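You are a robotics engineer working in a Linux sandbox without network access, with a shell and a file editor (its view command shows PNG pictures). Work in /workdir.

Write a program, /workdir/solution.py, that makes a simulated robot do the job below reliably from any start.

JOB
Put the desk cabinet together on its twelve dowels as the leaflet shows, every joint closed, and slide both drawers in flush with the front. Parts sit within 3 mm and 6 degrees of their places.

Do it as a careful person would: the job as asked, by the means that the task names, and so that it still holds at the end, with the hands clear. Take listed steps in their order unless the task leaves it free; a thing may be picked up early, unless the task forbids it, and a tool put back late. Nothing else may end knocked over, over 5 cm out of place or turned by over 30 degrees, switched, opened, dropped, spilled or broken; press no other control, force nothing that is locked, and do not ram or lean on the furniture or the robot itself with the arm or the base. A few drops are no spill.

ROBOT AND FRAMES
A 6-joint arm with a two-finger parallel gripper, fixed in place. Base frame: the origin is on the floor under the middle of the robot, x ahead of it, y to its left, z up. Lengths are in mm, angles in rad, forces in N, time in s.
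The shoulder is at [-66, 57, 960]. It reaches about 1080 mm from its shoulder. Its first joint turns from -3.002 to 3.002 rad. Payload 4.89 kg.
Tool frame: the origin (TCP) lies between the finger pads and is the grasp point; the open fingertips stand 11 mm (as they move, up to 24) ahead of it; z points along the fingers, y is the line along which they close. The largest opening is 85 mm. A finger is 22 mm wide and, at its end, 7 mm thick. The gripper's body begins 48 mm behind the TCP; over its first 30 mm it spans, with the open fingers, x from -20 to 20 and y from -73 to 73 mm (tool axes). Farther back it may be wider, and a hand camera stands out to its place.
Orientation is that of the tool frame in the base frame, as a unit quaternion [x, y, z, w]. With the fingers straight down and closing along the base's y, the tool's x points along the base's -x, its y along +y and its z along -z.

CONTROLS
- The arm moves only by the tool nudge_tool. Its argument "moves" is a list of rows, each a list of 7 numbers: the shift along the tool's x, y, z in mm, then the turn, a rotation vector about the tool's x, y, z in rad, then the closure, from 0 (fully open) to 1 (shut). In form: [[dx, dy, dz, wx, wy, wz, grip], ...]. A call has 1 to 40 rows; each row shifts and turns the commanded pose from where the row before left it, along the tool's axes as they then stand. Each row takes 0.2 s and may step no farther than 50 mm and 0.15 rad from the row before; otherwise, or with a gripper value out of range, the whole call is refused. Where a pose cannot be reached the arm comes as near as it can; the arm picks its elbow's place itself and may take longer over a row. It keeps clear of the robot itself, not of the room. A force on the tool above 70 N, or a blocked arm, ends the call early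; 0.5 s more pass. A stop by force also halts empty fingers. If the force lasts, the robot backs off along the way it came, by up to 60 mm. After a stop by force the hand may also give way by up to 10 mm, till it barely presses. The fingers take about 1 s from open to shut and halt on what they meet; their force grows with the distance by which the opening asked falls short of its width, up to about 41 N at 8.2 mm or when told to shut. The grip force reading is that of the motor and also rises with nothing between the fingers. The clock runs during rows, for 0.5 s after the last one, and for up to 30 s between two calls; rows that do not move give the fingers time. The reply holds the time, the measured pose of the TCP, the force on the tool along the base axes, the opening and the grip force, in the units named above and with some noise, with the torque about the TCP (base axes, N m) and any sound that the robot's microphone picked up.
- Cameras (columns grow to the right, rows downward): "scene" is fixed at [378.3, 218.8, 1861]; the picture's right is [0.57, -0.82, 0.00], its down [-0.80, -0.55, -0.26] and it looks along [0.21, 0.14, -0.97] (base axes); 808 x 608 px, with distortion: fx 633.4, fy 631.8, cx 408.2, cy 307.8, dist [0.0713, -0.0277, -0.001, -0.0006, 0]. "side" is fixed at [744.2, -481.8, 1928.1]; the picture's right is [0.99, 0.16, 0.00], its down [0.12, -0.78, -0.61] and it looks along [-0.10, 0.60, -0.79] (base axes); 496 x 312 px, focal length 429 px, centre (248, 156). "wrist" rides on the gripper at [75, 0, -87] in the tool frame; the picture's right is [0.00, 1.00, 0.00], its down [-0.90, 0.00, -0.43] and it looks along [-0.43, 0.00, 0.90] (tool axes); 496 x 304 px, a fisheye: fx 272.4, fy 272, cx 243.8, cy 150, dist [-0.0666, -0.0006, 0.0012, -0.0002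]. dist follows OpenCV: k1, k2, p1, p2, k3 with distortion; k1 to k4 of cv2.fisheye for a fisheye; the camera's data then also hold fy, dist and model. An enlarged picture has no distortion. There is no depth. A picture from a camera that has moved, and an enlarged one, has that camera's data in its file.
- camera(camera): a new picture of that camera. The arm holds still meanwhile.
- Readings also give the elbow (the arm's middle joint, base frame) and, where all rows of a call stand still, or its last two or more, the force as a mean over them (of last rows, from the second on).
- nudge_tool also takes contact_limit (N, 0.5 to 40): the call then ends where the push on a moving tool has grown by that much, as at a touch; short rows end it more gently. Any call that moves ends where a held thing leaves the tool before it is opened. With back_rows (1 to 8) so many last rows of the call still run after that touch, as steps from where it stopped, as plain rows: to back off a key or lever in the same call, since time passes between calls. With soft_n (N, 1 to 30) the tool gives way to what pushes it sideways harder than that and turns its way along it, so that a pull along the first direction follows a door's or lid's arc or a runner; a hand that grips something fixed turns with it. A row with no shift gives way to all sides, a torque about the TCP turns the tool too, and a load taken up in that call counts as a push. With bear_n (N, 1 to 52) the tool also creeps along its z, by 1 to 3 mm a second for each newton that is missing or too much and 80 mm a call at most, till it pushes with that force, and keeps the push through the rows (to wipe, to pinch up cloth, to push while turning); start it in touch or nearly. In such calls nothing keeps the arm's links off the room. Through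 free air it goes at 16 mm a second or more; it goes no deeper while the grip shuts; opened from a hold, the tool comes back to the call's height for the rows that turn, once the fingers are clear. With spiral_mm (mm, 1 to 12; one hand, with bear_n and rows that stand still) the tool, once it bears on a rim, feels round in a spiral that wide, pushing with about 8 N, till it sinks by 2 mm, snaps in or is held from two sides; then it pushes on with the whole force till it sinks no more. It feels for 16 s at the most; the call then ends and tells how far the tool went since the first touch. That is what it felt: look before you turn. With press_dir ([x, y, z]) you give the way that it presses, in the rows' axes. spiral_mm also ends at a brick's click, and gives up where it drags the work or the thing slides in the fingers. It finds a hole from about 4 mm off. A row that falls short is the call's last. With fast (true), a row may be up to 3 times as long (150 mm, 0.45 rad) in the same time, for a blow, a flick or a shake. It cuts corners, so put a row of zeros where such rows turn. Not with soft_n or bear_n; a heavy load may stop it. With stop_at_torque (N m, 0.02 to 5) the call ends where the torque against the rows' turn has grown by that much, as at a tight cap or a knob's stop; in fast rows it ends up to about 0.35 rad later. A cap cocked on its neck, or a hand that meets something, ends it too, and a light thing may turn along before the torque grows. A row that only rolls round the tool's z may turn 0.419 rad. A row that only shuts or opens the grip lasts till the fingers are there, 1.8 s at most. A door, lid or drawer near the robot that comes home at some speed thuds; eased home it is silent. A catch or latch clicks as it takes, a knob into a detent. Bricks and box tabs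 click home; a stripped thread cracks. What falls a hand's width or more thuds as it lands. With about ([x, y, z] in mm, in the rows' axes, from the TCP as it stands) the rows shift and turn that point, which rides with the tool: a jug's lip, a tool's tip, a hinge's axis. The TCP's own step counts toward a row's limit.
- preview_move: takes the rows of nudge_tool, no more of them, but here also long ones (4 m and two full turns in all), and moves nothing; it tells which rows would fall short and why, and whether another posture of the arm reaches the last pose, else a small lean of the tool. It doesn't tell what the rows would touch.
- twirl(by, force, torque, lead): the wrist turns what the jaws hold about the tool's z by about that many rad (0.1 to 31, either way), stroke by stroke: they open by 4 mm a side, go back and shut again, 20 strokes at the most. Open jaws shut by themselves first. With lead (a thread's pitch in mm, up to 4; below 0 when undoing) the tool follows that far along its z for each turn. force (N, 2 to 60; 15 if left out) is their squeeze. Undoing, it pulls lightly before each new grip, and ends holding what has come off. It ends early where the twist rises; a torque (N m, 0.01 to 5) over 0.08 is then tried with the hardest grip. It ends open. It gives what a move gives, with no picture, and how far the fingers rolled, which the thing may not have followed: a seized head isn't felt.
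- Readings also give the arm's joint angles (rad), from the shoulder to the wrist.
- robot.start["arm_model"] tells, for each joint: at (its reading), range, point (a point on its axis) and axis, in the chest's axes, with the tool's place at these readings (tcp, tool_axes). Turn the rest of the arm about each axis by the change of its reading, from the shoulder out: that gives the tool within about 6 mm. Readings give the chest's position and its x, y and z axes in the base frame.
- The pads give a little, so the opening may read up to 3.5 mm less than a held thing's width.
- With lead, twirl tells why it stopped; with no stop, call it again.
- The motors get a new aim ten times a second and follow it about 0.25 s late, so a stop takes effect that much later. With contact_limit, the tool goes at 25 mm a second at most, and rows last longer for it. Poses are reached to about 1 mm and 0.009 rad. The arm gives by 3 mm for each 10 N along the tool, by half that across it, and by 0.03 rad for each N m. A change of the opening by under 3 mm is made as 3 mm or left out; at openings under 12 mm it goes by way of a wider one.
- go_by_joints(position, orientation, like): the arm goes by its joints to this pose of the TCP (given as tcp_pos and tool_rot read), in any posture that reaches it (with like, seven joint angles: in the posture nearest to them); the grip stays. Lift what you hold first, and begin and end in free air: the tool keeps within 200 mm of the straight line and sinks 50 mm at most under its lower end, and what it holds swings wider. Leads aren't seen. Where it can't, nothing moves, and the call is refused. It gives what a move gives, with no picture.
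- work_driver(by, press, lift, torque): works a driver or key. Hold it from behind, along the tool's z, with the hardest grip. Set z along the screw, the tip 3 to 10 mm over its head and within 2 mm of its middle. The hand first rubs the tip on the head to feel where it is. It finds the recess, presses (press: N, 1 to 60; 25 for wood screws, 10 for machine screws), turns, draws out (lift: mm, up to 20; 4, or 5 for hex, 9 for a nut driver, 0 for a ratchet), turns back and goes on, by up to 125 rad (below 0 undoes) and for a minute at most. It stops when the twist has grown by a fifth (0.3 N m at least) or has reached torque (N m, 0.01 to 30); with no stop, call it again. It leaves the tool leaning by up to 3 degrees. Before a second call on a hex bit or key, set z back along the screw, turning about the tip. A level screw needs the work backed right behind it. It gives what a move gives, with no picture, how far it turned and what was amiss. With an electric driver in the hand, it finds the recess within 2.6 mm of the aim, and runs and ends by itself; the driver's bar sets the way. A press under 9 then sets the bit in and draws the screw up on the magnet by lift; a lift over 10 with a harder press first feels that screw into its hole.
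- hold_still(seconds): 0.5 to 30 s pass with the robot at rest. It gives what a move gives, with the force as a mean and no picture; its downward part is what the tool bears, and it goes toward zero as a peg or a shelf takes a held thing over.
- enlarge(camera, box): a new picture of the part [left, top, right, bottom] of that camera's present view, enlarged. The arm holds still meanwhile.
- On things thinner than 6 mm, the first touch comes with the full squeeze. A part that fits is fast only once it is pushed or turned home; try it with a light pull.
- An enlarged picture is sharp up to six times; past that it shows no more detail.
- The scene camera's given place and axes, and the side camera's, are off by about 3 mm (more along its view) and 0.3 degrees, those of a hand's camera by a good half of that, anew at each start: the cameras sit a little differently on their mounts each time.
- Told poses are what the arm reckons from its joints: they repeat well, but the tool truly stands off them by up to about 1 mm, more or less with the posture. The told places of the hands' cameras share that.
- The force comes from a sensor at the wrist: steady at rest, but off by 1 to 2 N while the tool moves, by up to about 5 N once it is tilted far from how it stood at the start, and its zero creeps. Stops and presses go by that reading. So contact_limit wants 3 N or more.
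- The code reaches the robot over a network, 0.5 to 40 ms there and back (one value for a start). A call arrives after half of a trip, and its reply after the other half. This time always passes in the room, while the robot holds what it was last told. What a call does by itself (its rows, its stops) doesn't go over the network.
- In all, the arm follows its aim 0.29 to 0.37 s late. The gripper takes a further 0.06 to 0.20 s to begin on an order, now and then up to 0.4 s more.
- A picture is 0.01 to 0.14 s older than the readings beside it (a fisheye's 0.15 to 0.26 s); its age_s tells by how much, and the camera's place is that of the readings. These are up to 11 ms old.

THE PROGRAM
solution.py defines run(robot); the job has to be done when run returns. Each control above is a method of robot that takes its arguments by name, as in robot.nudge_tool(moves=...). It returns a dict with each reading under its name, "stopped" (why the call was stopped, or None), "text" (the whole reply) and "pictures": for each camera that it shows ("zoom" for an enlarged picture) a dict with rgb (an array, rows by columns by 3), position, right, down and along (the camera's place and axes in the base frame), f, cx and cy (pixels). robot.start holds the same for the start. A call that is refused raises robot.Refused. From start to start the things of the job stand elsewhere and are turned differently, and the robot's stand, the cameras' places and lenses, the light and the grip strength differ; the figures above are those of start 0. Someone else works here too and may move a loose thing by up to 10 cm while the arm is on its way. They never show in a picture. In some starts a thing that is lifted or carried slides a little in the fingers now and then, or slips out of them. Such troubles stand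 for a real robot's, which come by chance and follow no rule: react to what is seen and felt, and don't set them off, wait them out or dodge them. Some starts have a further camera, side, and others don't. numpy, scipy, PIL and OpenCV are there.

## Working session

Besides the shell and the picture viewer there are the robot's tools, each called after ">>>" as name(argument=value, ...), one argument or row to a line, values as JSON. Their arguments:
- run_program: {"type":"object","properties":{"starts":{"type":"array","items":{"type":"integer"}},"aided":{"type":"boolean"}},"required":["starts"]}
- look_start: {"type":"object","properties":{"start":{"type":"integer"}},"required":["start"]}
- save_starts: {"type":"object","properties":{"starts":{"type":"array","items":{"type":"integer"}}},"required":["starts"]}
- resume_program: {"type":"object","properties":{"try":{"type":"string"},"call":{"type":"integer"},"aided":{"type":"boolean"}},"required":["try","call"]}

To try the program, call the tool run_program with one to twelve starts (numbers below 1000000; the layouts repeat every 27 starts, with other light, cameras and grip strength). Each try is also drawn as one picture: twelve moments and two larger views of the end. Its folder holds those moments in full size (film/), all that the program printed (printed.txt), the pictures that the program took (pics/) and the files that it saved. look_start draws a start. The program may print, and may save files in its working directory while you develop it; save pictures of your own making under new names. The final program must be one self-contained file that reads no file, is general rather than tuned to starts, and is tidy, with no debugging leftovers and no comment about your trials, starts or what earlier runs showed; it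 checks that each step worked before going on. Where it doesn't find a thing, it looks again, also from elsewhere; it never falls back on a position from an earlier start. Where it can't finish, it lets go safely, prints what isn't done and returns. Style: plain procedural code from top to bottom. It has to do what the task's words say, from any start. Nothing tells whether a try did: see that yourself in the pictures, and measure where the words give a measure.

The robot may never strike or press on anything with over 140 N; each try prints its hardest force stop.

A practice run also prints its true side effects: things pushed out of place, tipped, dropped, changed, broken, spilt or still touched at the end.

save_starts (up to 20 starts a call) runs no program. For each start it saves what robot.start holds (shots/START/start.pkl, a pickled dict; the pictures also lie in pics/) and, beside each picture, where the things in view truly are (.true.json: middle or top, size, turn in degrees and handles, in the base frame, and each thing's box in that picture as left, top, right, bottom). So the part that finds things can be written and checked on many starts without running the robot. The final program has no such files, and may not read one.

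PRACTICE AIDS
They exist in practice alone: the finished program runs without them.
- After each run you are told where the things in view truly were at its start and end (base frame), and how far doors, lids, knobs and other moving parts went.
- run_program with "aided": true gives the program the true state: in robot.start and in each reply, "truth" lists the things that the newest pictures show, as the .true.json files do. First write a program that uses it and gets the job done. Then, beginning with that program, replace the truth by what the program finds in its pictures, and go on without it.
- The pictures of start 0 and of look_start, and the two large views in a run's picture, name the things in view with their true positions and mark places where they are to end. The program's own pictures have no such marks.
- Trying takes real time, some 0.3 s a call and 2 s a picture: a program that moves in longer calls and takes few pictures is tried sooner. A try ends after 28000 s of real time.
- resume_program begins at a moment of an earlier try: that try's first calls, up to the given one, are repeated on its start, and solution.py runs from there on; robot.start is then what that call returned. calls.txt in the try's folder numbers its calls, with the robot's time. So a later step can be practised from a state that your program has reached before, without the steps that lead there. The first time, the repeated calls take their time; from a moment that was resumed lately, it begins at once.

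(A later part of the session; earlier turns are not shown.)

```bash
cd /workdir && cat dev/f_run.py dev/z_dbg.py dev/build.py dev/res.py dev/cases.py dev/offplan.py
```

```text
# ---------------------------------------------------------------- the steps of the leaflet

HALF_TURNS = [np.eye(4), pose(yaw=math.pi)]


def part_for(place, shape):
    """The part that is meant for this place; at first, the nearest one of its kind that is left."""
    if place not in S["places"]:
        left = [thing for thing in S["things"] if thing["shape"] is shape and thing["name"] not in S["places"].values()]
        S["places"][place] = min(left, key=lambda thing: distance(known(thing)[:3, 3]) if pose_of(thing) is not None else 1e4)["name"]
    return named(S["places"][place])


def upright_at(x):
    return named(S["places"]["upright", x])


def look_at_cabinet(parts=()):
    view = look(named("base"))
    return all([look_in_seat(part, view) for part in parts])


def put_in(thing, seat, turns, depth, force, beside=(), aside=0):
    """Takes the thing to the seat in the cabinet that seat() gives, lowers it in by depth and lets go. Gives what it lacks.

    The parts beside it are looked at first, from aside if the thing hides them."""
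    base = named("base")
    way = shift(z=depth + 18)

    def goals():
        return [known(base) @ seat() @ turn for turn in turns]

    if thing is not held():
        take(thing, goals(), way)
    k = best_goal(goals(), way)
    for _ in range(3):
        hover = tool_for(way @ goals()[k])
        if aside:
            sides = [raised(hover, 45) @ shift(30, y, 0) for y in (-aside, aside)]
            hover = tool_at(within_reach(posture(min(sides, key=lambda T: distance(T[:3, 3])))))
        if np.linalg.norm((hover - S["aim"])[:2, 3]) < 10:
            move([hover], 15, rest=3)
        else:
            travel(hover)
        look_in_hand()
        look_at_cabinet(beside)
        if aside:
            move([pose(np.r_[tool_for(goals()[k])[:2, 3], hover[2, 3]], R=hover[:3, :3]), tool_for(way @ goals()[k])], 30)
        lack = lower_in(goals()[k], depth, force)
        if lack > 2:
            look_in_hand()
            lack = pose_of(thing)[2, 3] - goals()[k][2, 3]
        if lack < min(depth - 4, 12):
            let_go(base, raised(goals()[k], max(0.0, lack)))
            return lack
        move([raised(S["aim"], 12)], 6)
    raise Trouble("the %s did not go in" % thing["name"])


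def drive_home(thing, seat, points, force):
    """Presses on these points of a thing that is in the cabinet until it is down on its seat."""
    base = named("base")
    for _ in range(3):
        above = max(0.0, thing["seat"][2, 3] - seat[2, 3])
        lacks = [push_home(at(base["T"] @ seat, point), above, force) for point in points]
        if min(lacks) < -3:
            thing.update(host=None, T=None)
            raise Trouble("the %s is not in its place" % thing["name"])
        thing["seat"][2, 3] = seat[2, 3] + max(0.0, max(lacks) - 0.5)
        if max(lacks) < 1.2:
            thing["seat"][2, 3] = seat[2, 3]
            return
        force = min(force + 12, 62)
    raise Trouble("the %s stands %.1f mm proud" % (thing["name"], max(lacks)))


def fit_dowel(x, y, upper):
    dowel = part_for(("dowel", x, y, upper), DOWEL)
    depth = UPRIGHT_HOLE_DEPTH if upper else BASE_HOLE_DEPTH

    def mouth():
        if upper:
            return min((upright_at(x)["seat"] @ shift(end, 0, UPRIGHT_HEIGHT) for end in HOLE_Y), key=lambda T: abs(T[1, 3] - y))
        return shift(x, y, BASE_TOP)

    if dowel["host"] != "base":
        turns = [pose(yaw=k * math.pi / 6) for k in range(12)]
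        put_in(dowel, lambda: pose(mouth()[:3, 3] - [0, 0, 11]), turns, 11, 16, [upright_at(x)] if upper else [])
        dowel["stands on"] = upright_at(x)["name"] if upper else None
    drive_home(dowel, pose(mouth()[:3, 3] - [0, 0, depth]), [(0, 0, DOWEL_LENGTH)], 48)


def upright_seat(x):
    return pose((x * 1.003, 0, BASE_TOP), math.pi / 2)


def fit_upright(x):
    upright = part_for(("upright", x), UPRIGHT)
    if upright["host"] != "base":
        put_in(upright, lambda: upright_seat(x), HALF_TURNS, DOWEL_LENGTH - BASE_HOLE_DEPTH, 18)
    drive_home(upright, upright_seat(x), [(0, 0, UPRIGHT_HEIGHT)], 30)


def cabinet_will_do(T, drawers_too):
    """Whether the arm reaches all uprights with the cabinet at T, and if asked, whether the drawers have their way in."""
    points = [(x, 0, 0) for x in UPRIGHT_X] + [(x, -190, 0) for x in BAY_X if drawers_too]
    fixed = bodies([thing for thing in S["things"] if thing["shape"] not in (LEAFLET, RACK, HOLDER)])
    lane = np.concatenate([at(T, surface([(lo, hi * [1, 1, 0] + UP)], 14)) for T, lo, hi in drawer_lane(T)])
    return max(distance(p) for p in at(T, points)) < 880 and (not drawers_too or gap(lane + [0, 0, 10], fixed) > 4)


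def cabinet_paths(drawers_too):
    """Ways to slide the cabinet over the desk to where it will do, the shortest first."""
    base = named("base")
    now = known(base)
    clearance = clearance_map(bodies([base]))
    rim = surface([((-117, -65, 0), (117, 65, 1))], 13)[::2]
    least = min(10.0, clearance(at(now, rim)).min() - 1)
    moves = [(x, y, turn * math.pi / 18) for x in range(-240, 241, 20) for y in range(-240, 241, 20) for turn in range(-18, 19)]
    for x, y, turn in sorted(moves, key=lambda m: math.hypot(m[0], m[1], 120 * m[2])):
        T = pose(now[:3, 3] + [x, y, 0], yaw_of(now) + turn)
        if clearance(at(T, rim)).min() > 12 and distance(T[:3, 3]) > 520 and cabinet_will_do(T, drawers_too):
            path = [pose(now[:3, 3] + [x * k, y * k, 0], yaw_of(now) + turn * k) for k in np.linspace(0, 1, 13)]
            if all(clearance(at(P, rim)).min() > least for P in path):
                yield path


def settle_cabinet(drawers_too):
    """Slides the cabinet by its middle upright, if the rest of the job cannot be done where it stands."""
    base, upright = named("base"), upright_at(0)
    if cabinet_will_do(known(base), drawers_too):
        return
    survey()
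    path = next(cabinet_paths(drawers_too), None)
    if path is None:
        return
    seat = upright["seat"]
    grips = [grip for grip in grips_of(UPRIGHT) if all(reachable(T @ seat @ grip["hold"], 4) for T in path)]
    grip = plan(upright, [path[-1] @ seat], shift(z=25), grips)
    dbg("slide cabinet", path[-1][:3, 3] - path[0][:3, 3], math.degrees(yaw_of(path[-1] @ inv(path[0])))) #dbg
    if grip is None or not pick(upright, grip, 0):
        raise Trouble("the cabinet could not be taken by its middle upright")
    seat = inv(base["T"]) @ pose_of(upright)
    try:
        move([tool_for(T @ inv(path[0]) @ base["T"] @ seat) for T in path[1:]], 6, rest=3, contact_limit=18)
        base["T"] = pose(np.r_[pose_of(upright)[:2, 3], S["desk"]], yaw_of(pose_of(upright) @ inv(seat)))
        look(base)
        square = min((base["T"] @ upright_seat(0) @ turn for turn in HALF_TURNS), key=lambda T: abs(yaw_of(T @ inv(pose_of(upright)))))
        move([tool_for(square)], 3, rest=1)
    finally:
        let_go(base, pose_of(upright))
    if not cabinet_will_do(base["T"], drawers_too):
        raise Trouble("the cabinet did not follow")


def between_uprights(bay, y):
    """The middle between the two uprights of a bay, at this depth."""
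    sides = [upright_at(x)["seat"] for x in UPRIGHT_X if abs(x - bay) < 60]
    return np.mean([T[0, 3] + T[0, 0] / T[1, 0] * (y - T[1, 3]) for T in sides])


def fit_panel(bay):
    panel = part_for(("panel", bay), PANEL)

    def seat():
        return shift(between_uprights(bay, GROOVE_Y), GROOVE_Y, BASE_TOP - GROOVE_DEPTH)

    if panel["host"] != "base":
        put_in(panel, seat, HALF_TURNS, UPRIGHT_HEIGHT + GROOVE_DEPTH, 10, [upright_at(x) for x in UPRIGHT_X if abs(x - bay) < 60])
    drive_home(panel, seat(), [(0, 0, PANEL_HEIGHT)], 20)


def fit_top():
    top = named("top")

    def seat():
        middle = np.mean([upright_at(x)["seat"][:2, 3] for x in UPRIGHT_X], 0)
        return pose(np.r_[middle, BASE_TOP + UPRIGHT_HEIGHT])

    if top["host"] != "base":
        put_in(top, seat, HALF_TURNS, DOWEL_LENGTH - UPRIGHT_HOLE_DEPTH, 25, aside=165)
    drive_home(top, seat(), [(x, 0, TOP_THICKNESS) for x in (-98, 98)], 40)


def view_of(point, yaw, far):
    """Goes to where the wrist camera sees the point, looking towards yaw or nearly so."""
    for turn in (0, 0.35, -0.35, 0.8, -0.8):
        for lean in (0.25, 0):
            T = viewpoint(point, yaw + turn, lean, far)
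            if reachable(T) and hand_gap(T, S["opening"], bodies([held()])) > 15:
                return travel(T)
    raise Trouble("the hand finds no room to look")


def tell_drawers():
    """Tells the drawers apart by the colour of the nearer one's front, against its plain wooden rim."""
    drawers = sorted((thing for thing in S["things"] if thing["shape"] is DRAWER), key=lambda thing: distance(known(thing)[:3, 3]))
    drawer = drawers[0]
    yaw = yaw_of(drawer["T"]) + math.pi / 2
    outer = math.cos(yaw - bearing(drawer["T"][:3, 3])) > 0
    view_of(at(drawer["T"], (0, -50, 40)), yaw if outer else yaw + math.pi, 250)
    view = look(drawer)

    def warmth(points):
        points = at(drawer["T"], points)
        points = points[~hidden(view["T"][:3, 3], points, bodies() + view["hand"])]
        if len(points) < 4:
            raise Trouble("the drawer's front is hidden")
        uv = project(view, points).astype(np.float32)
        colour = np.median(cv2.remap(view["img"], uv[None, :, 0], uv[None, :, 1], cv2.INTER_LINEAR)[0], 0)
        return colour[0] - colour[2]

    across = np.arange(-32, 33, 8)
    front = warmth([(x, y, z) for x in across for y in (DRAWER_FRONT - 0.3, -45.3) for z in (44, 50)])
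    front -= warmth([(x, -51.5, 58) for x in across])
    dbg("front colour", front) #dbg
    if abs(front) < 0.15:
        raise Trouble("the drawer's colour is not clear")
    for thing, bay in zip(drawers, BAY_X if front > 0 else BAY_X[::-1]):
        thing["name"] = "yellow drawer" if bay < 0 else "teal drawer"
        S["places"]["drawer", bay] = thing["name"]


def start_drawer(drawer, bay):
    """Carries the drawer into its bay far enough to stay there by itself."""
    base = named("base")

    def place(depth, lift, aside=0.0):
        return known(base) @ shift(between_uprights(bay, FRONT_Y) + aside, FRONT_Y + depth - DRAWER_BACK, BASE_TOP + lift)

    def way():
        return place(-14, 4) @ inv(place(78, 1))

    for other in [thing for thing in S["things"] if thing["shape"] is DRAWER and not thing["host"] and thing is not drawer]:
        lane = np.concatenate([at(T, surface([(lo, hi)], 12)) for T, lo, hi in drawer_lane(base["T"], [bay])])
        if gap(lane, solids(DRAWER, known(other))) < 8 and not held():
            move_thing(other, np.eye(4), lambda: True)
    if drawer is not held():
        take(drawer, [place(78, 1)], way())
    best_goal([place(78, 1)], way())
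    travel(tool_for(place(-14, 4)))
    for aside in (0, 0, 1, -1, 2, -2):
        look_in_hand()
        look_at_cabinet()
        move([tool_for(place(-4, 4, aside))], 10)
        if not touch(tool_for(place(14, 4, aside)), 3.5, 1.5):
            touch(tool_for(place(78, 1.5)), 7, 4)
        depth = at(inv(base["T"]) @ pose_of(drawer), (0, DRAWER_BACK, 0))[1] - FRONT_Y
        dbg("  drawer depth", round(depth, 1), S["force"]) #dbg
        if depth > 70:
            touch(raised(S["aim"], -5), 3, 1.5)
            return let_go(base, place(depth, 0))
        move([tool_for(place(-14, 4, aside))], 8, rest=3)
    raise Trouble("the %s did not go into its bay" % drawer["name"])


def fit_drawer(bay):
    if ("drawer", bay) not in S["places"]:
        tell_drawers()
    base, drawer = named("base"), named(S["places"]["drawer", bay])
    if drawer["host"] != "base":
        start_drawer(drawer, bay)
    for _ in range(5):
        S["grip"] = SHUT
        view_of(at(known(base), (bay, FRONT_Y - 10, 50)), yaw_of(base["T"]) + math.pi / 2, 220)
        view = look(base)
        if not look_in_seat(drawer, view, [1, 3, 0.3, 0.004, 0.004, 0.01], (1, 8, 0, 0, 0, 0)):
            raise Trouble("the %s is not seen in its bay" % drawer["name"])
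        proud = FRONT_Y - at(drawer["seat"], (0, DRAWER_FRONT, 0))[1]
        dbg("  proud", round(proud, 2)) #dbg
        if proud < 1.0:
            break
        tip = at(pose_of(drawer), (0, -79.5 - 11, 24 + fingertip(0)))
        inward = base["T"][:3, 1]
        tools = [pointing_down(tip, yaw_of(base["T"]) + turn) for turn in (math.pi / 2, -math.pi / 2)]
        tool = min(tools, key=lambda T: abs(posture(T)[5] - posture(S["aim"])[5]) + 10 * (not reachable(T, 4)))
        travel(pose(-6 * inward) @ tool, 0)
        touch(pose((proud - 0.2) * inward) @ tool, 12, 3)
        drawer["seat"] = shift(y=(S["tool"][:3, 3] - tip) @ inward) @ drawer["seat"]
        move([pose(-10 * inward) @ S["aim"]], 10)
    if abs(proud) > 2.5:
        raise Trouble("the %s stands %.1f mm off the front" % (drawer["name"], proud))


def return_rack():
    rack = named("rack")
    home = S["homes"]["rack"]
    if rack.get("grip") and (rack is held() or np.linalg.norm((known(rack) - home)[:2, 3]) > 25):
        goals = [home]
        if rack is not held():
            take(rack, goals, shift(z=25))
        set_down(home)


def find_all():
    survey()
    calibrate()
    S["homes"] = dict(rack=named("rack")["T"])


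def recover():
    """Gets the hand into free air after trouble and looks where everything is."""
    thing = held()
    if thing and S["opening"] < max(1.0, thing["grip"]["width"] - 4):
        thing.update(host=None, T=None)
    S.update(aim=S["tool"], adrift=True)
    move([raised(S["aim"], 25) if held() else S["aim"] @ shift(z=-35)], 12)
    survey()


def run(robot):
    begin(robot)
    S["places"] = {}
    steps = [("find the parts", find_all, ())]
    steps += [("lower dowel", fit_dowel, (x, y, False)) for x in UPRIGHT_X for y in HOLE_Y]
    steps += [("middle upright", fit_upright, (0,)), ("bring the cabinet within reach", settle_cabinet, (False,))]
    steps += [("outer upright", fit_upright, (x,)) for x in UPRIGHT_X[::2]]
    steps += [("make room for the drawers", settle_cabinet, (True,))]
    steps += [("back panel", fit_panel, (x,)) for x in BAY_X] + [("put the rack back", return_rack, ())]
    steps += [("upper dowel", fit_dowel, (x, y, True)) for x in UPRIGHT_X for y in HOLE_Y]
    steps += [("top", fit_top, ())] + [("drawer", fit_drawer, (x,)) for x in BAY_X]
    first = dbg_resume(robot) #dbg
    for k, (name, task, where) in enumerate(steps):
        if k < first: continue #dbg
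        dbg_step(k, name, where) #dbg
        for attempt in range(4):
            try:
                if attempt:
                    recover()
                task(*where)
                break
            except Trouble as trouble:
                print("%s: %s" % (name, trouble))
        else:
            print("Not done: " + ", ".join(name for name, _, _ in steps[k:]))
            return
    park()
    print("The cabinet is together and both drawers are in.")


# ---- debugging
import pickle, time, os
np.set_printoptions(precision=1, suppress=True, linewidth=170)
DBG = dict(n=0, t0=time.time(), calls=0, log=open("log.txt", "w") if os.path.basename(os.getcwd()) not in ("workdir", "dev") else None)
SHAPES = dict(BASE=BASE, UPRIGHT=UPRIGHT, PANEL=PANEL, TOP=TOP, DRAWER=DRAWER, DOWEL=DOWEL, HOLDER=HOLDER, RACK=RACK, LEAFLET=LEAFLET)
_print = print


def print(*a):
    _print("[%.0f]" % S["reply"]["time_s"], *a, flush=True)
    dbg("!!!!", *a)


def dbg(*a):
    _print("[%.0f]" % S["reply"]["time_s"], *a, flush=True, file=DBG["log"])


def dbg_move(reply, options):
    extra = [l for l in reply["text"].split("\n") if l.split(":")[0] not in ("time_s", "tcp_pos", "tool_rot", "contact_force", "moment", "gripper_width",
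             "grasp_force", "joint angles", "elbow", "chest position", "chest axes", "mean force") and not l.startswith("joints allow") and "changed by as much" not in l]
    if extra:
        dbg("     mv", options, "p", S["tool"][:3, 3], "F", S["force"], "M", reply["moment"], "w", S["opening"], " / ".join(extra)[:230])


def dbg_fit(name, view, items, others=()):
    im = cv2.resize(view["rgb"], None, fx=1.5, fy=1.5, interpolation=cv2.INTER_CUBIC)
    for shape, T in items:
        p = edge_profiles(view, shape, T, others, 2)
        if p:
            w, v = nearest_edge(p, offsets(p, T), 1.2)
            for q, x in zip(p["uv"], v):
                cv2.circle(im, tuple(int(a) for a in np.round(((q + 0.5) * 1.5 - 0.5) * 8)), 9, (0, 255, 0) if x > 0.4 else (255, 0, 0), -1, cv2.LINE_AA, 3)
    DBG["n"] += 1
    cv2.putText(im, "%d %s t=%.0f" % (DBG["n"], name, S["reply"]["time_s"]), (5, 22), 0, 0.7, (255, 255, 0), 2)
    cv2.imwrite("f%04d_%03d_%s.jpg" % (S["reply"]["time_s"], DBG["n"], name.replace(" ", "_")), im[..., ::-1], [cv2.IMWRITE_JPEG_QUALITY, 80])


def dbg_step(k, name, where):
    dbg("=== step", k, name, where, "real %.0f cpu %.0f" % (time.time() - DBG["t0"], time.process_time()))
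    state = {key: v for key, v in S.items() if key not in ("robot", "reply")}
    state["things"] = [dict(t, shape=next(n for n, s in SHAPES.items() if s is t["shape"])) for t in S["things"]]
    small = lambda v: dict(v, img=v["img"][..., :1].astype(np.uint8), rgb=None)
    state["overview"] = small(S["overview"]); state["lens"] = dict(S["lens"], rgb=S["lens"]["rgb"][..., :1] * 0)
    if "chart" in S: state["chart"] = dict(x=S["chart"]["x"].astype(np.float32), y=S["chart"]["y"].astype(np.float32), desk=S["chart"]["desk"])
    import gzip
    pickle.dump((k, state), gzip.open("state%02d_%.1f.pkl" % (k, S["reply"]["time_s"]), "wb", 1))


def load_state(path):
    import gzip
    k, state = pickle.load(gzip.open(path, "rb"))
    S.update(state)
    for t in S["things"]:
        t["shape"] = SHAPES[t["shape"]]
    return k


_begin = begin


def begin(robot):
    if robot.start["time_s"] < 1:
        return _begin(robot)
    S["robot"] = robot
    note(robot.start)


def dbg_resume(robot):
    if robot.start["time_s"] < 1:
        return 0
    k = load_state(open("/workdir/dev/resume.txt").read().strip())
    note(robot.start)
    S["adrift"] = True
    return k


def _record(function):
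    def wrapped(*a):
        import sys
        view = function(*a)
        caller = sys._getframe(1)
        thing = caller.f_locals.get("thing")
        state = {key: S[key] for key in ("tool", "opening", "mount", "desk", "scene_error", "eye", "places", "aim") if key in S}
        state["things"] = [dict(t, shape=next(n for n, s in SHAPES.items() if s is t["shape"])) for t in S["things"]]
        small = dict(view, img=None, rgb=cv2.imencode(".png", view["rgb"])[1])
        with open("cases.pkl", "ab") as f:
            pickle.dump(dict(t=S["reply"]["time_s"], caller=caller.f_code.co_name, name=thing["name"] if isinstance(thing, dict) else None, state=state, view=small), f)
        return view
    return wrapped


wrist_view, scene_view = _record(wrist_view), _record(scene_view)
import sys,re
a=sys.argv[1:]
final='final' in a
files=['a_head.py','b_vision.py','c_motion.py','d_world.py']+[f for f in a if f.endswith('.py')]
if not [f for f in a if f.endswith('.py')]: files+=['e_task.py','f_run.py']
s=''.join(open('/workdir/dev/'+f).read() for f in files)
if final: s=''.join(l for l in s.splitlines(True) if not l.rstrip().endswith('#dbg'))
else: s+=open('/workdir/dev/z_dbg.py').read()
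compile(s,'s','exec');open('/workdir/solution.py','w').write(s)
import sys,glob,re
run=glob.glob('/workdir/runs/%03d_*'%int(sys.argv[1]))
run=[r for r in run if len(sys.argv)<4 or r.endswith('start'+sys.argv[3])][0]
f=sorted(glob.glob(run+'/state%02d_*.pkl'%int(sys.argv[2])))[-1]
t=float(re.search(r'_([\d.]+)\.pkl',f).group(1))
calls=[l.split() for l in open(run+'/calls.txt') if l[0].isdigit()]
c=[c for c in calls if abs(float(c[1])-t)<0.051][-1]
open('/workdir/dev/resume.txt','w').write(f)
print(run.split('/')[-1],'call',c)
"""Offline access to recorded pictures with the program's state."""
import glob, sys, copy
exec(compile(open('/workdir/solution.py').read(),'/workdir/solution.py','exec'))
sys.path.insert(0,'/workdir')
from mont import mont
S["reply"]=dict(time_s=0)
def cases(run):
    f=open(glob.glob('/workdir/runs/%s*/cases.pkl'%run)[0],'rb')
    while True:
        try: yield pickle.load(f)
        except EOFError: return
def enter(c):
    global wrist_view, scene_view
    S.update(copy.deepcopy(c["state"])); S["reply"]=dict(time_s=c["t"])
    for t in S["things"]: t["shape"]=SHAPES[t["shape"]]
    rgb=cv2.imdecode(c["view"]["rgb"],1)
    view=dict(c["view"],rgb=rgb,img=np.log(rgb.astype(np.float32)+20))
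    wrist_view=scene_view=lambda *a: view
    return view
SHOWN=[]
def dbg_fit(name,view,items,others=()):
    im=cv2.resize(view["rgb"],None,fx=1.5,fy=1.5,interpolation=cv2.INTER_CUBIC)
    for shape,T in items:
        p=edge_profiles(view,shape,T,others,2)
        if p:
            w,v=nearest_edge(p,offsets(p,T),1.2)
            for q,x in zip(p["uv"],v): cv2.circle(im,tuple(int(a) for a in np.round(((q+0.5)*1.5-0.5)*8)),9,(0,255,0) if x>0.4 else (255,0,0),-1,cv2.LINE_AA,3)
    cv2.putText(im,"%s t=%.0f"%(name,S["reply"]["time_s"]),(5,22),0,0.7,(255,255,0),2)
    SHOWN.append(im)
"""Offline dry run of the planner over the known layouts."""
import pickle, sys, time
exec(open('/workdir/solution.py').read())
L=pickle.load(open('/workdir/dev/layouts.pkl','rb'))
def dbg(*a): pass
def setup(s):
    st=pickle.load(open('/workdir/shots/%d/start.pkl'%s,'rb'))
    class R: start=st
    _begin(R); S["places"]={}
    S["chart"]=desk_map(S["overview"],740.)
    names=dict(leaf=["leaflet"],top=["top"],base=["base"],drawer=["drawer 1","drawer 2"],holder=["dowel block"],rack=["rack"],up=["upright 1","upright 2","upright 3"])
    for n,T in L[s]: named(names[n].pop(0))["T"]=pose(np.r_[T[:2,3],740.],yaw_of(T))
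    S["homes"]=dict(rack=named("rack")["T"])
def survey(): pass
def lean(T): return round(math.degrees(math.pi-tilt_of(T)))
def pick(thing,grip,lift=25):
    out.append("%s(%d%s r%.0f)"%(thing["name"].replace("upright","u").replace("dowel ","d").replace("back panel ","p"),lean(known(thing)@grip["take"]),"n" if grip["nudged"] else "",grip["room"]))
    S["tool"]=known(thing)@grip["take"]; thing.update(host="hand",seat=inv(grip["hold"]),grip=grip); return True
def set_down(T):
    out.append("-> desk r%.0f;"%distance(T[:3,3])); held().update(host=None,T=T)
def put_in(thing,seat,turns,depth,force,beside=(),aside=0):
    base=named("base"); way=shift(z=depth+18); goals=[base["T"]@seat()@t for t in turns]
    take(thing,goals,way); k=best_goal(goals,way); thing.update(host="base",seat=seat()@turns[k])
def drive_home(thing,seat,points,force): thing["seat"][2,3]=seat[2,3]
def settle(d):
    if not cabinet_will_do(named("base")["T"],d):
        p=next(cabinet_paths(d),None)
        if p is None: out.append("NO CABINET PATH")
        else:
            out.append("SLIDE %s %d;"%(np.round(p[-1][:2,3]-p[0][:2,3]),math.degrees(yaw_of(p[-1]@inv(p[0]))))); named("base")["T"]=p[-1]
def drawer(bay,name):
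    base=named("base"); dr=named(name)
    place=lambda depth,lift: base["T"]@shift(bay,FRONT_Y+depth-DRAWER_BACK,BASE_TOP+lift)
    for other in [t for t in S["things"] if t["shape"] is DRAWER and not t["host"] and t is not dr]:
        lane=np.concatenate([at(T,surface([(lo,hi)],12)) for T,lo,hi in drawer_lane(base["T"],[bay])])
        if gap(lane,solids(DRAWER,known(other)))<8: move_thing(other,np.eye(4),lambda:True)
    take(dr,[place(78,1)],place(-14,4)@inv(place(78,1))); dr.update(host="base",seat=inv(base["T"])@place(115,0))
def dry(order=1):
    steps=[(fit_dowel,(x,y,False)) for x in UPRIGHT_X for y in HOLE_Y]+[(fit_upright,(0,)),(settle,(False,)),(fit_upright,(-108.,)),(fit_upright,(108.,)),(settle,(True,))]
    steps+=[(fit_panel,(x,)) for x in BAY_X]+[(return_rack,())]+[(fit_dowel,(x,y,True)) for x in UPRIGHT_X for y in HOLE_Y]+[(fit_top,())]
    steps+=[(drawer,(x,n)) for x,n in zip(BAY_X,["drawer 1","drawer 2"][::order])]
    for f,a in steps:
        t=time.time()
        try: f(*a)
        except Trouble as e: out.append("\n   TROUBLE %s %s %s"%(f.__name__,a,e)); return False
        if time.time()-t>4: out.append("[%.0fs]"%(time.time()-t))
    return True
if __name__=="__main__":
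  for s in map(int,sys.argv[1:]):
    setup(s); out=[]; t0=time.time(); dry(1 if s%2 else -1)
    _print(s,"%.0fs"%(time.time()-t0)," ".join(o for o in out if not (o[0]=="d" and o[1].isdigit() and "(0 r" in o)))
```

View /workdir/start0/pics/000_scene.png

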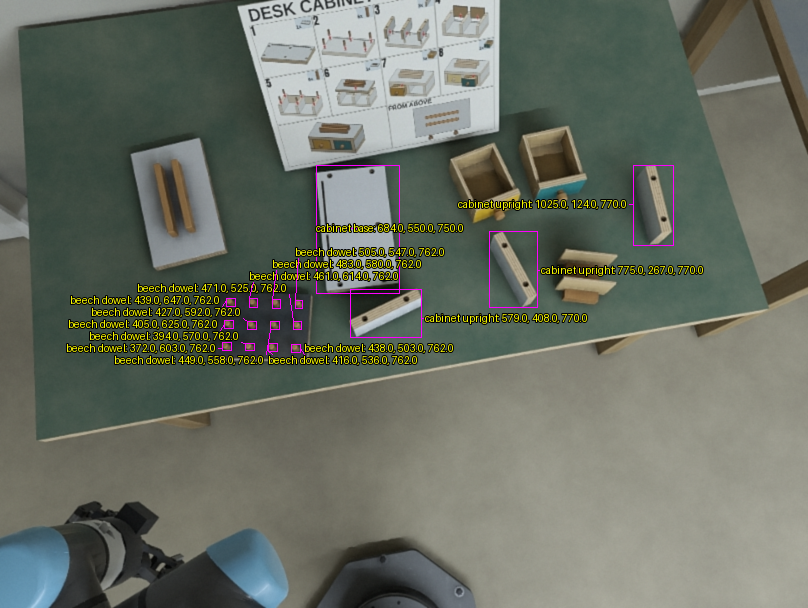

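```bash
cd /workdir && ls runs && ls runs/020_start0 | head -20 && ls runs/020_start0/film && sed -n 1,60p runs/020_start0/log.txt && cat runs/020_start0/printed.txt
```

```text
002_start2
003_start2
004_start2
005_start2
006_start2
007_start2
008_start2
009_start2
010_start2
011_start2
012_start2
013_start2
014_start2
015_start8
016_start8
017_start8
018_start8
019_start8
020_start0
020_start1
020_start3
020_start5
calls.txt
cases.pkl
f0044_001_dowel_block.jpg
f0054_002_held_dowel_9.jpg
f0054_003_base.jpg
f0077_004_dowel_block.jpg
f0087_005_held_dowel_10.jpg
f0087_006_base.jpg
f0108_007_dowel_block.jpg
f0118_008_held_dowel_11.jpg
f0118_009_base.jpg
f0140_010_dowel_block.jpg
f0150_011_held_dowel_5.jpg
f0150_012_base.jpg
f0174_013_dowel_block.jpg
f0185_014_held_dowel_12.jpg
f0185_015_base.jpg
f0210_016_dowel_block.jpg
f0220_017_held_dowel_6.jpg
f0220_018_base.jpg
00_0s.png
01_45s.png
02_81s.png
03_133s.png
04_188s.png
05_261s.png
06_326s.png
07_429s.png
08_560s.png
09_694s.png
10_812s.png
11_913s.png
[0] === step 0 find the parts () real 0 cpu 0
[6]   found leaflet [863.3 589.7 740. ] -44 0.99
[6]   found top [542.9 855.3 740. ] 51 0.82
[6]   found base [690.6 551.1 740. ] 41 0.86
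[6]   found drawer 1 [1001.9  321.1  740. ] -43 0.87
[6]   found drawer 2 [897.3 405.1 740. ] -33 0.87
[6]   found dowel block [444.7 577.4 740. ] 123 0.82
[6]   found rack [845.9 159.6 740. ] 118 0.75
[6]   found upright 1 [781.1 269.  740. ] 60 0.9
[6]   found upright 2 [585.4 410.4 740. ] 151 0.9
[6]   found upright 3 [1032.1  124.7  740. ] 42 0.88
[16] cal [685.9 549.7 740.8] [  1.   -4.5 721.3] 0.97
[20] cal [686.8 550.1 740.7] [  1.4  -2.8 720.9] 0.96
[25] cal [686.3 551.1 740.7] [ -2.   -3.2 721.2] 0.93
[30] cal [686.6 549.8 741.1] [  2.7  -4.8 720.2] 0.93
[35] cal [684.7 550.5 740.7] [  2.2  -6.  721.5] 0.95
[38] cal [685.5 551.4 740.7] [  1.   -3.6 720.7] 0.93
[38] calibrated [685.9 550.6 740.5] 41.41385741210352 [0.4 0.8 0.6] [ 1.1  1.3 -1.4] rms 0.4294623569233354
[38] === step 1 lower dowel (-108.0, -40.0, False) real 32 cpu 7
[38] pick dowel 9 lean 0 room 5.6 [ 0.  0. 41.] False
[45]   look dowel block [-0.4 -1.4  0.4] 1 0.87
[45]   seat dowel 9 [ 0.  -0.1  0. ] [ 0.1  0.3 -0. ] 0.81
[50]   gripped 10.1 [-0.2 -0.2  0.6]
[54]   in hand dowel 9 [-0.   0.2 -0.1] [-3.7 -5.4  0. ] [0.96]
[54]   look base [-0.2 -0.3 -0.1] 0 0.98
[58]   lowered -1.5 [0.2 0.1]
[65]   touch 0.28
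[67]        press 0.08 [-1.4  0.6 20.7]
[69]        press -0.32 [-4.5 -0.9 42.5]
[71]   pressed 0.18
[72] === step 2 lower dowel (-108.0, 40.0, False) real 58 cpu 7
[72] pick dowel 10 lean 0 room 5.6 [ 0.  0. 41.] False
[78]   look dowel block [ 0.1 -0.   0.3] 0 0.87
[78]   seat dowel 10 [-0.1 -0.   0. ] [-0.   0.2 -0. ] 0.79
[83]   gripped 10.1 [ 0.6 -0.2 -0.3]
[87]   in hand dowel 10 [-0.   0.2 -0.2] [-3.8 -4.7  0. ] [0.95]
[87]   look base [ 0.2  0.  -0.4] 0 0.92
[91]   lowered -1.9 [-0.   0.5]
[98]   touch 0.08
[100]        press -0.12 [-0.9 -0.3 21. ]
[102]   pressed 0.08
[102] === step 3 lower dowel (0.0, -40.0, False) real 83 cpu 8
[102] pick dowel 11 lean 0 room 5.6 [ 0.  0. 41.] False
[109]   look dowel block [-0.3  0.   0.3] 0 0.87
[109]   seat dowel 11 [-0.1 -0.   0. ] [ 0.1  0.  -0. ] 0.8
[114]   gripped 10.1 [0.1 0.1 0.1]
[119]   in hand dowel 11 [-0.   0.2 -0.3] [-3.6 -7.3  0. ] [0.96]
[119]   look base [ 0.1 -0.2 -0.3] 2 0.93
[122]   lowered -1.6 [-0.2  0.2]
[130]   touch 0.18
[132]        press -0.02 [ 0.1  0.8 18.2]
[133]   pressed 0.18
[134] === step 4 lower dowel (0.0, 40.0, False) real 108 cpu 8
[134] pick dowel 5 lean 0 room 5.6 [ 0.  0. 41.] False
[141]   look dowel block [ 0.2 -0.1  0.6] 1 0.85
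[141]   seat dowel 5 [ 0.  -0.1  0. ] [ 0.2  0.5 -0. ] 0.8
[146]   gripped 10.1 [ 0.  -0.4  0.2]
[150]   in hand dowel 5 [-0.   0.2 -0. ] [-4.  -4.4  0. ] [0.95]
[150]   look base [ 0.   0.1 -0.2] -1 0.87
[154]   lowered -1.4 [0.1 0.3]
[299] bring the cabinet within reach: the cabinet did not follow
[913] The cabinet is together and both drawers are in.
```

```bash
cd /workdir && cp -r dev dev_old3 && grep -h "gripped" runs/020_start0/log.txt | awk '{print $3}' | tr '\n' ' '; echo; grep -n -B3 -A6 "left the tool" runs/020_start5/log.txt | cut -c1-260 | head -30; sed -n '/=== step 22/,$p' runs/020_start3/log.txt | grep -v "     mv" | cut -c1-170 | tail -75
```

```text
10.1 10.1 10.1 10.1 10.1 10.1 18.0 18.0 18.0 18.0 18.0 18.0 4.0 4.0 10.1 10.1 10.1 10.1 10.1 10.1 43.9 11.9 11.9 11.9 
111-[311] pick upright 2 lean 0 room 8.0 [ 0.   0.  58.9] False
112-[318]   look upright 2 [-1.6 -0.1 -0.3] 10 0.95
113-[323]   gripped 17.8 [ 0.  -0.1  0.3]
114:[325]      mv {} p [908.9 -38.4 897.6] F [ 0.1  0.3 -0.3] M [-0.01, 0.0, 0.0] w 0.0 stopped in row 4: the held thing left the tool; the commanded pose is now the measured one
115:[325] !!!! outer upright: the arm stopped in row 4: the held thing left the tool; the commanded pose is now the measured one
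116-[333]   check leaflet [-0.1  0.4  1.1] 0.99
117-[333]   check top [ 0.  -0.1  2. ] 0.82
118-[333]   check base [-0.   1.6  3.4] 0.86
119-[333]   check drawer 1 [-0.   0.5  0.9] 0.95
120-[333]   check drawer 2 [-0.2  0.8  1.3] 0.92
121-[333]   check dowel block [-0.2  1.5  2.3] 0.86
[821] front colour 0.9148488
[821] pick yellow drawer lean 0 room 3.1 [  0.  -51.5  68. ] False
[827]   look yellow drawer [-0.  -0.9  0.1] -1 0.97
[831]   gripped 12.0 [ 0.5 -0.2  0.6]
[838]   in hand yellow drawer [-0.1 -0.2 -0.2] [-2.7  0.6 -1.4] [0.97]
[838]   look base [-0.3  0.5 -0.5] -5 0.74
[838]   look base [-0.3  0.5 -0.5] -5 0.75
[846]   drawer depth 77.6 [ 1.  -0.2 -1.2]
[856]   look base [-1.  -0.4 -0.6] 2 0.79
[856]   seat yellow drawer [ 0.2  0.5 -0.4] [ 2.6 -0.   0.5] 0.95
[856]   proud 37.15
[866]   look base [ 0.5 -0.8 -0. ] 8 0.83
[866]   seat yellow drawer [ 0.4 -0.1 -0.2] [ 4.5  1.6 -5. ] 0.95
[866]   proud 0.35
[866] === step 23 drawer (54.0,) real 1253 cpu 19
[873]   check leaflet [-1.4 -0.2 -1.9] 0.99
[873]   check base [ 0.3  0.6 -3.5] 0.86
[873]   check teal drawer [-2.4  1.  -1.4] 0.94
[873]   check dowel block [-0.6  0.1  0.2] 0.78
[873]   check rack [-1.9  1.   0.2] 0.96
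[873] move teal drawer from [1030.3  191.6  740.4] to [920.  180.  740.4] 90
[873] pick teal drawer lean 20 room 8.0 [  8.2 -51.5  66.6] False
[881]   look teal drawer [-0.6  0.2  0.1] 4 0.95
[886]   gripped 12.0 [0.3 0.1 0.4]
[893]   in hand teal drawer [-0.3 -0.1 -0.4] [-0.7  2.6 -2.7] [0.93]
[898] pick teal drawer lean 0 room 3.1 [  0.  -51.5  68. ] False
[908]   look teal drawer [ 0.5 -0.6  0.4] 1 0.97
[912]   gripped 12.0 [0.  0.  1.5]
[918]   in hand teal drawer [-0.1 -0.2 -0.1] [-3.6  1.6 -1.1] [0.97]
[918]   look base [ 0.7  0.6 -0.1] -6 0.77
[918]   look base [-0.5 -0.2 -0.2] -7 0.85
[921]   drawer depth 0.3 [ 1.  -0.1 -1.4]
[923]   in hand teal drawer [ 0. -0. -0.] [ 0.5 -0.1 -0.6] [0.97]
[923]   look base [-0.4 -0.1 -0.2] 6 0.82
[926]   drawer depth 0.8 [ 0.9 -0.2 -1.3]
[927]   in hand teal drawer [ 0. -0.  0.] [ 0.3 -0.1 -0.4] [0.97]
[927]   look base [-0.2  0.1 -0.2] 2 0.8
[935]   drawer depth 77.1 [ 1.9  0.7 -1.2]
[946]   look base [-0.8  0.6 -0.5] 4 0.66
[946]   look base [-1.3  0.6 -0.8] 5 0.66
[946]   seat teal drawer [ 0.   0.3 -0.5] [ 3.5  0.2 -5.1] 0.92
[946]   proud 37.91
[955]   look base [ 1.5 -0.3 -0. ] -2 0.63
[955]   look base [ 1.5 -0.3 -0. ] -2 0.63
[955]   seat teal drawer [ 1.5  4.1 -0. ] [ 0.7 -0.2 -2.7] 0.95
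[955]   proud -3.99
[955] !!!! drawer: the teal drawer stands -4.0 mm off the front
[965]   check leaflet [-1.4 -0.2 -1.9] 0.99
[965]   check base [-0.2 -0.1 -0.9] 0.81
[965]   check dowel block [-0.6  0.1  0.2] 0.78
[965]   check rack [-1.9  1.   0.2] 0.96
[972]   look base [ 0.2 -0.2 -0.1] -2 0.67
[972]   look base [ 0.2 -0.2 -0.1] -2 0.67
[972]   seat teal drawer [ 0.2  0.1 -0. ] [ 0.5  0.1 -0.9] 0.94
[972]   proud -4.07
[972] !!!! drawer: the teal drawer stands -4.1 mm off the front
[981]   check leaflet [-1.4 -0.2 -1.9] 0.99
[981]   check base [-0.4  0.2 -1.2] 0.81
[981]   check dowel block [-0.6  0.1  0.2] 0.79
[981]   check rack [-1.9  1.   0.3] 0.96
[988]   look base [-0.3 -0.   0. ] -2 0.66
[988]   look base [-0.3 -0.   0. ] -2 0.66
[988]   seat teal drawer [ 0.1  0.2 -0. ] [ 0.4 -0.1  1. ] 0.95
[988]   proud -4.31
[988] !!!! drawer: the teal drawer stands -4.3 mm off the front
[998]   check leaflet [-1.4 -0.2 -1.9] 0.99
[998]   check base [-0.1  0.2 -1.1] 0.81
[998]   check dowel block [-0.6  0.1  0.3] 0.78
[998]   check rack [-1.9  1.   0.2] 0.96
[1005]   look base [-0.  -0.2  0.1] -1 0.66
[1005]   look base [-0.  -0.2  0.1] -1 0.66
[1005]   seat teal drawer [ 0.   0.1 -0. ] [0.2 0.1 0.8] 0.95
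[1005]   proud -4.42
[1005] !!!! drawer: the teal drawer stands -4.4 mm off the front
[1005] !!!! Not done: drawer
```

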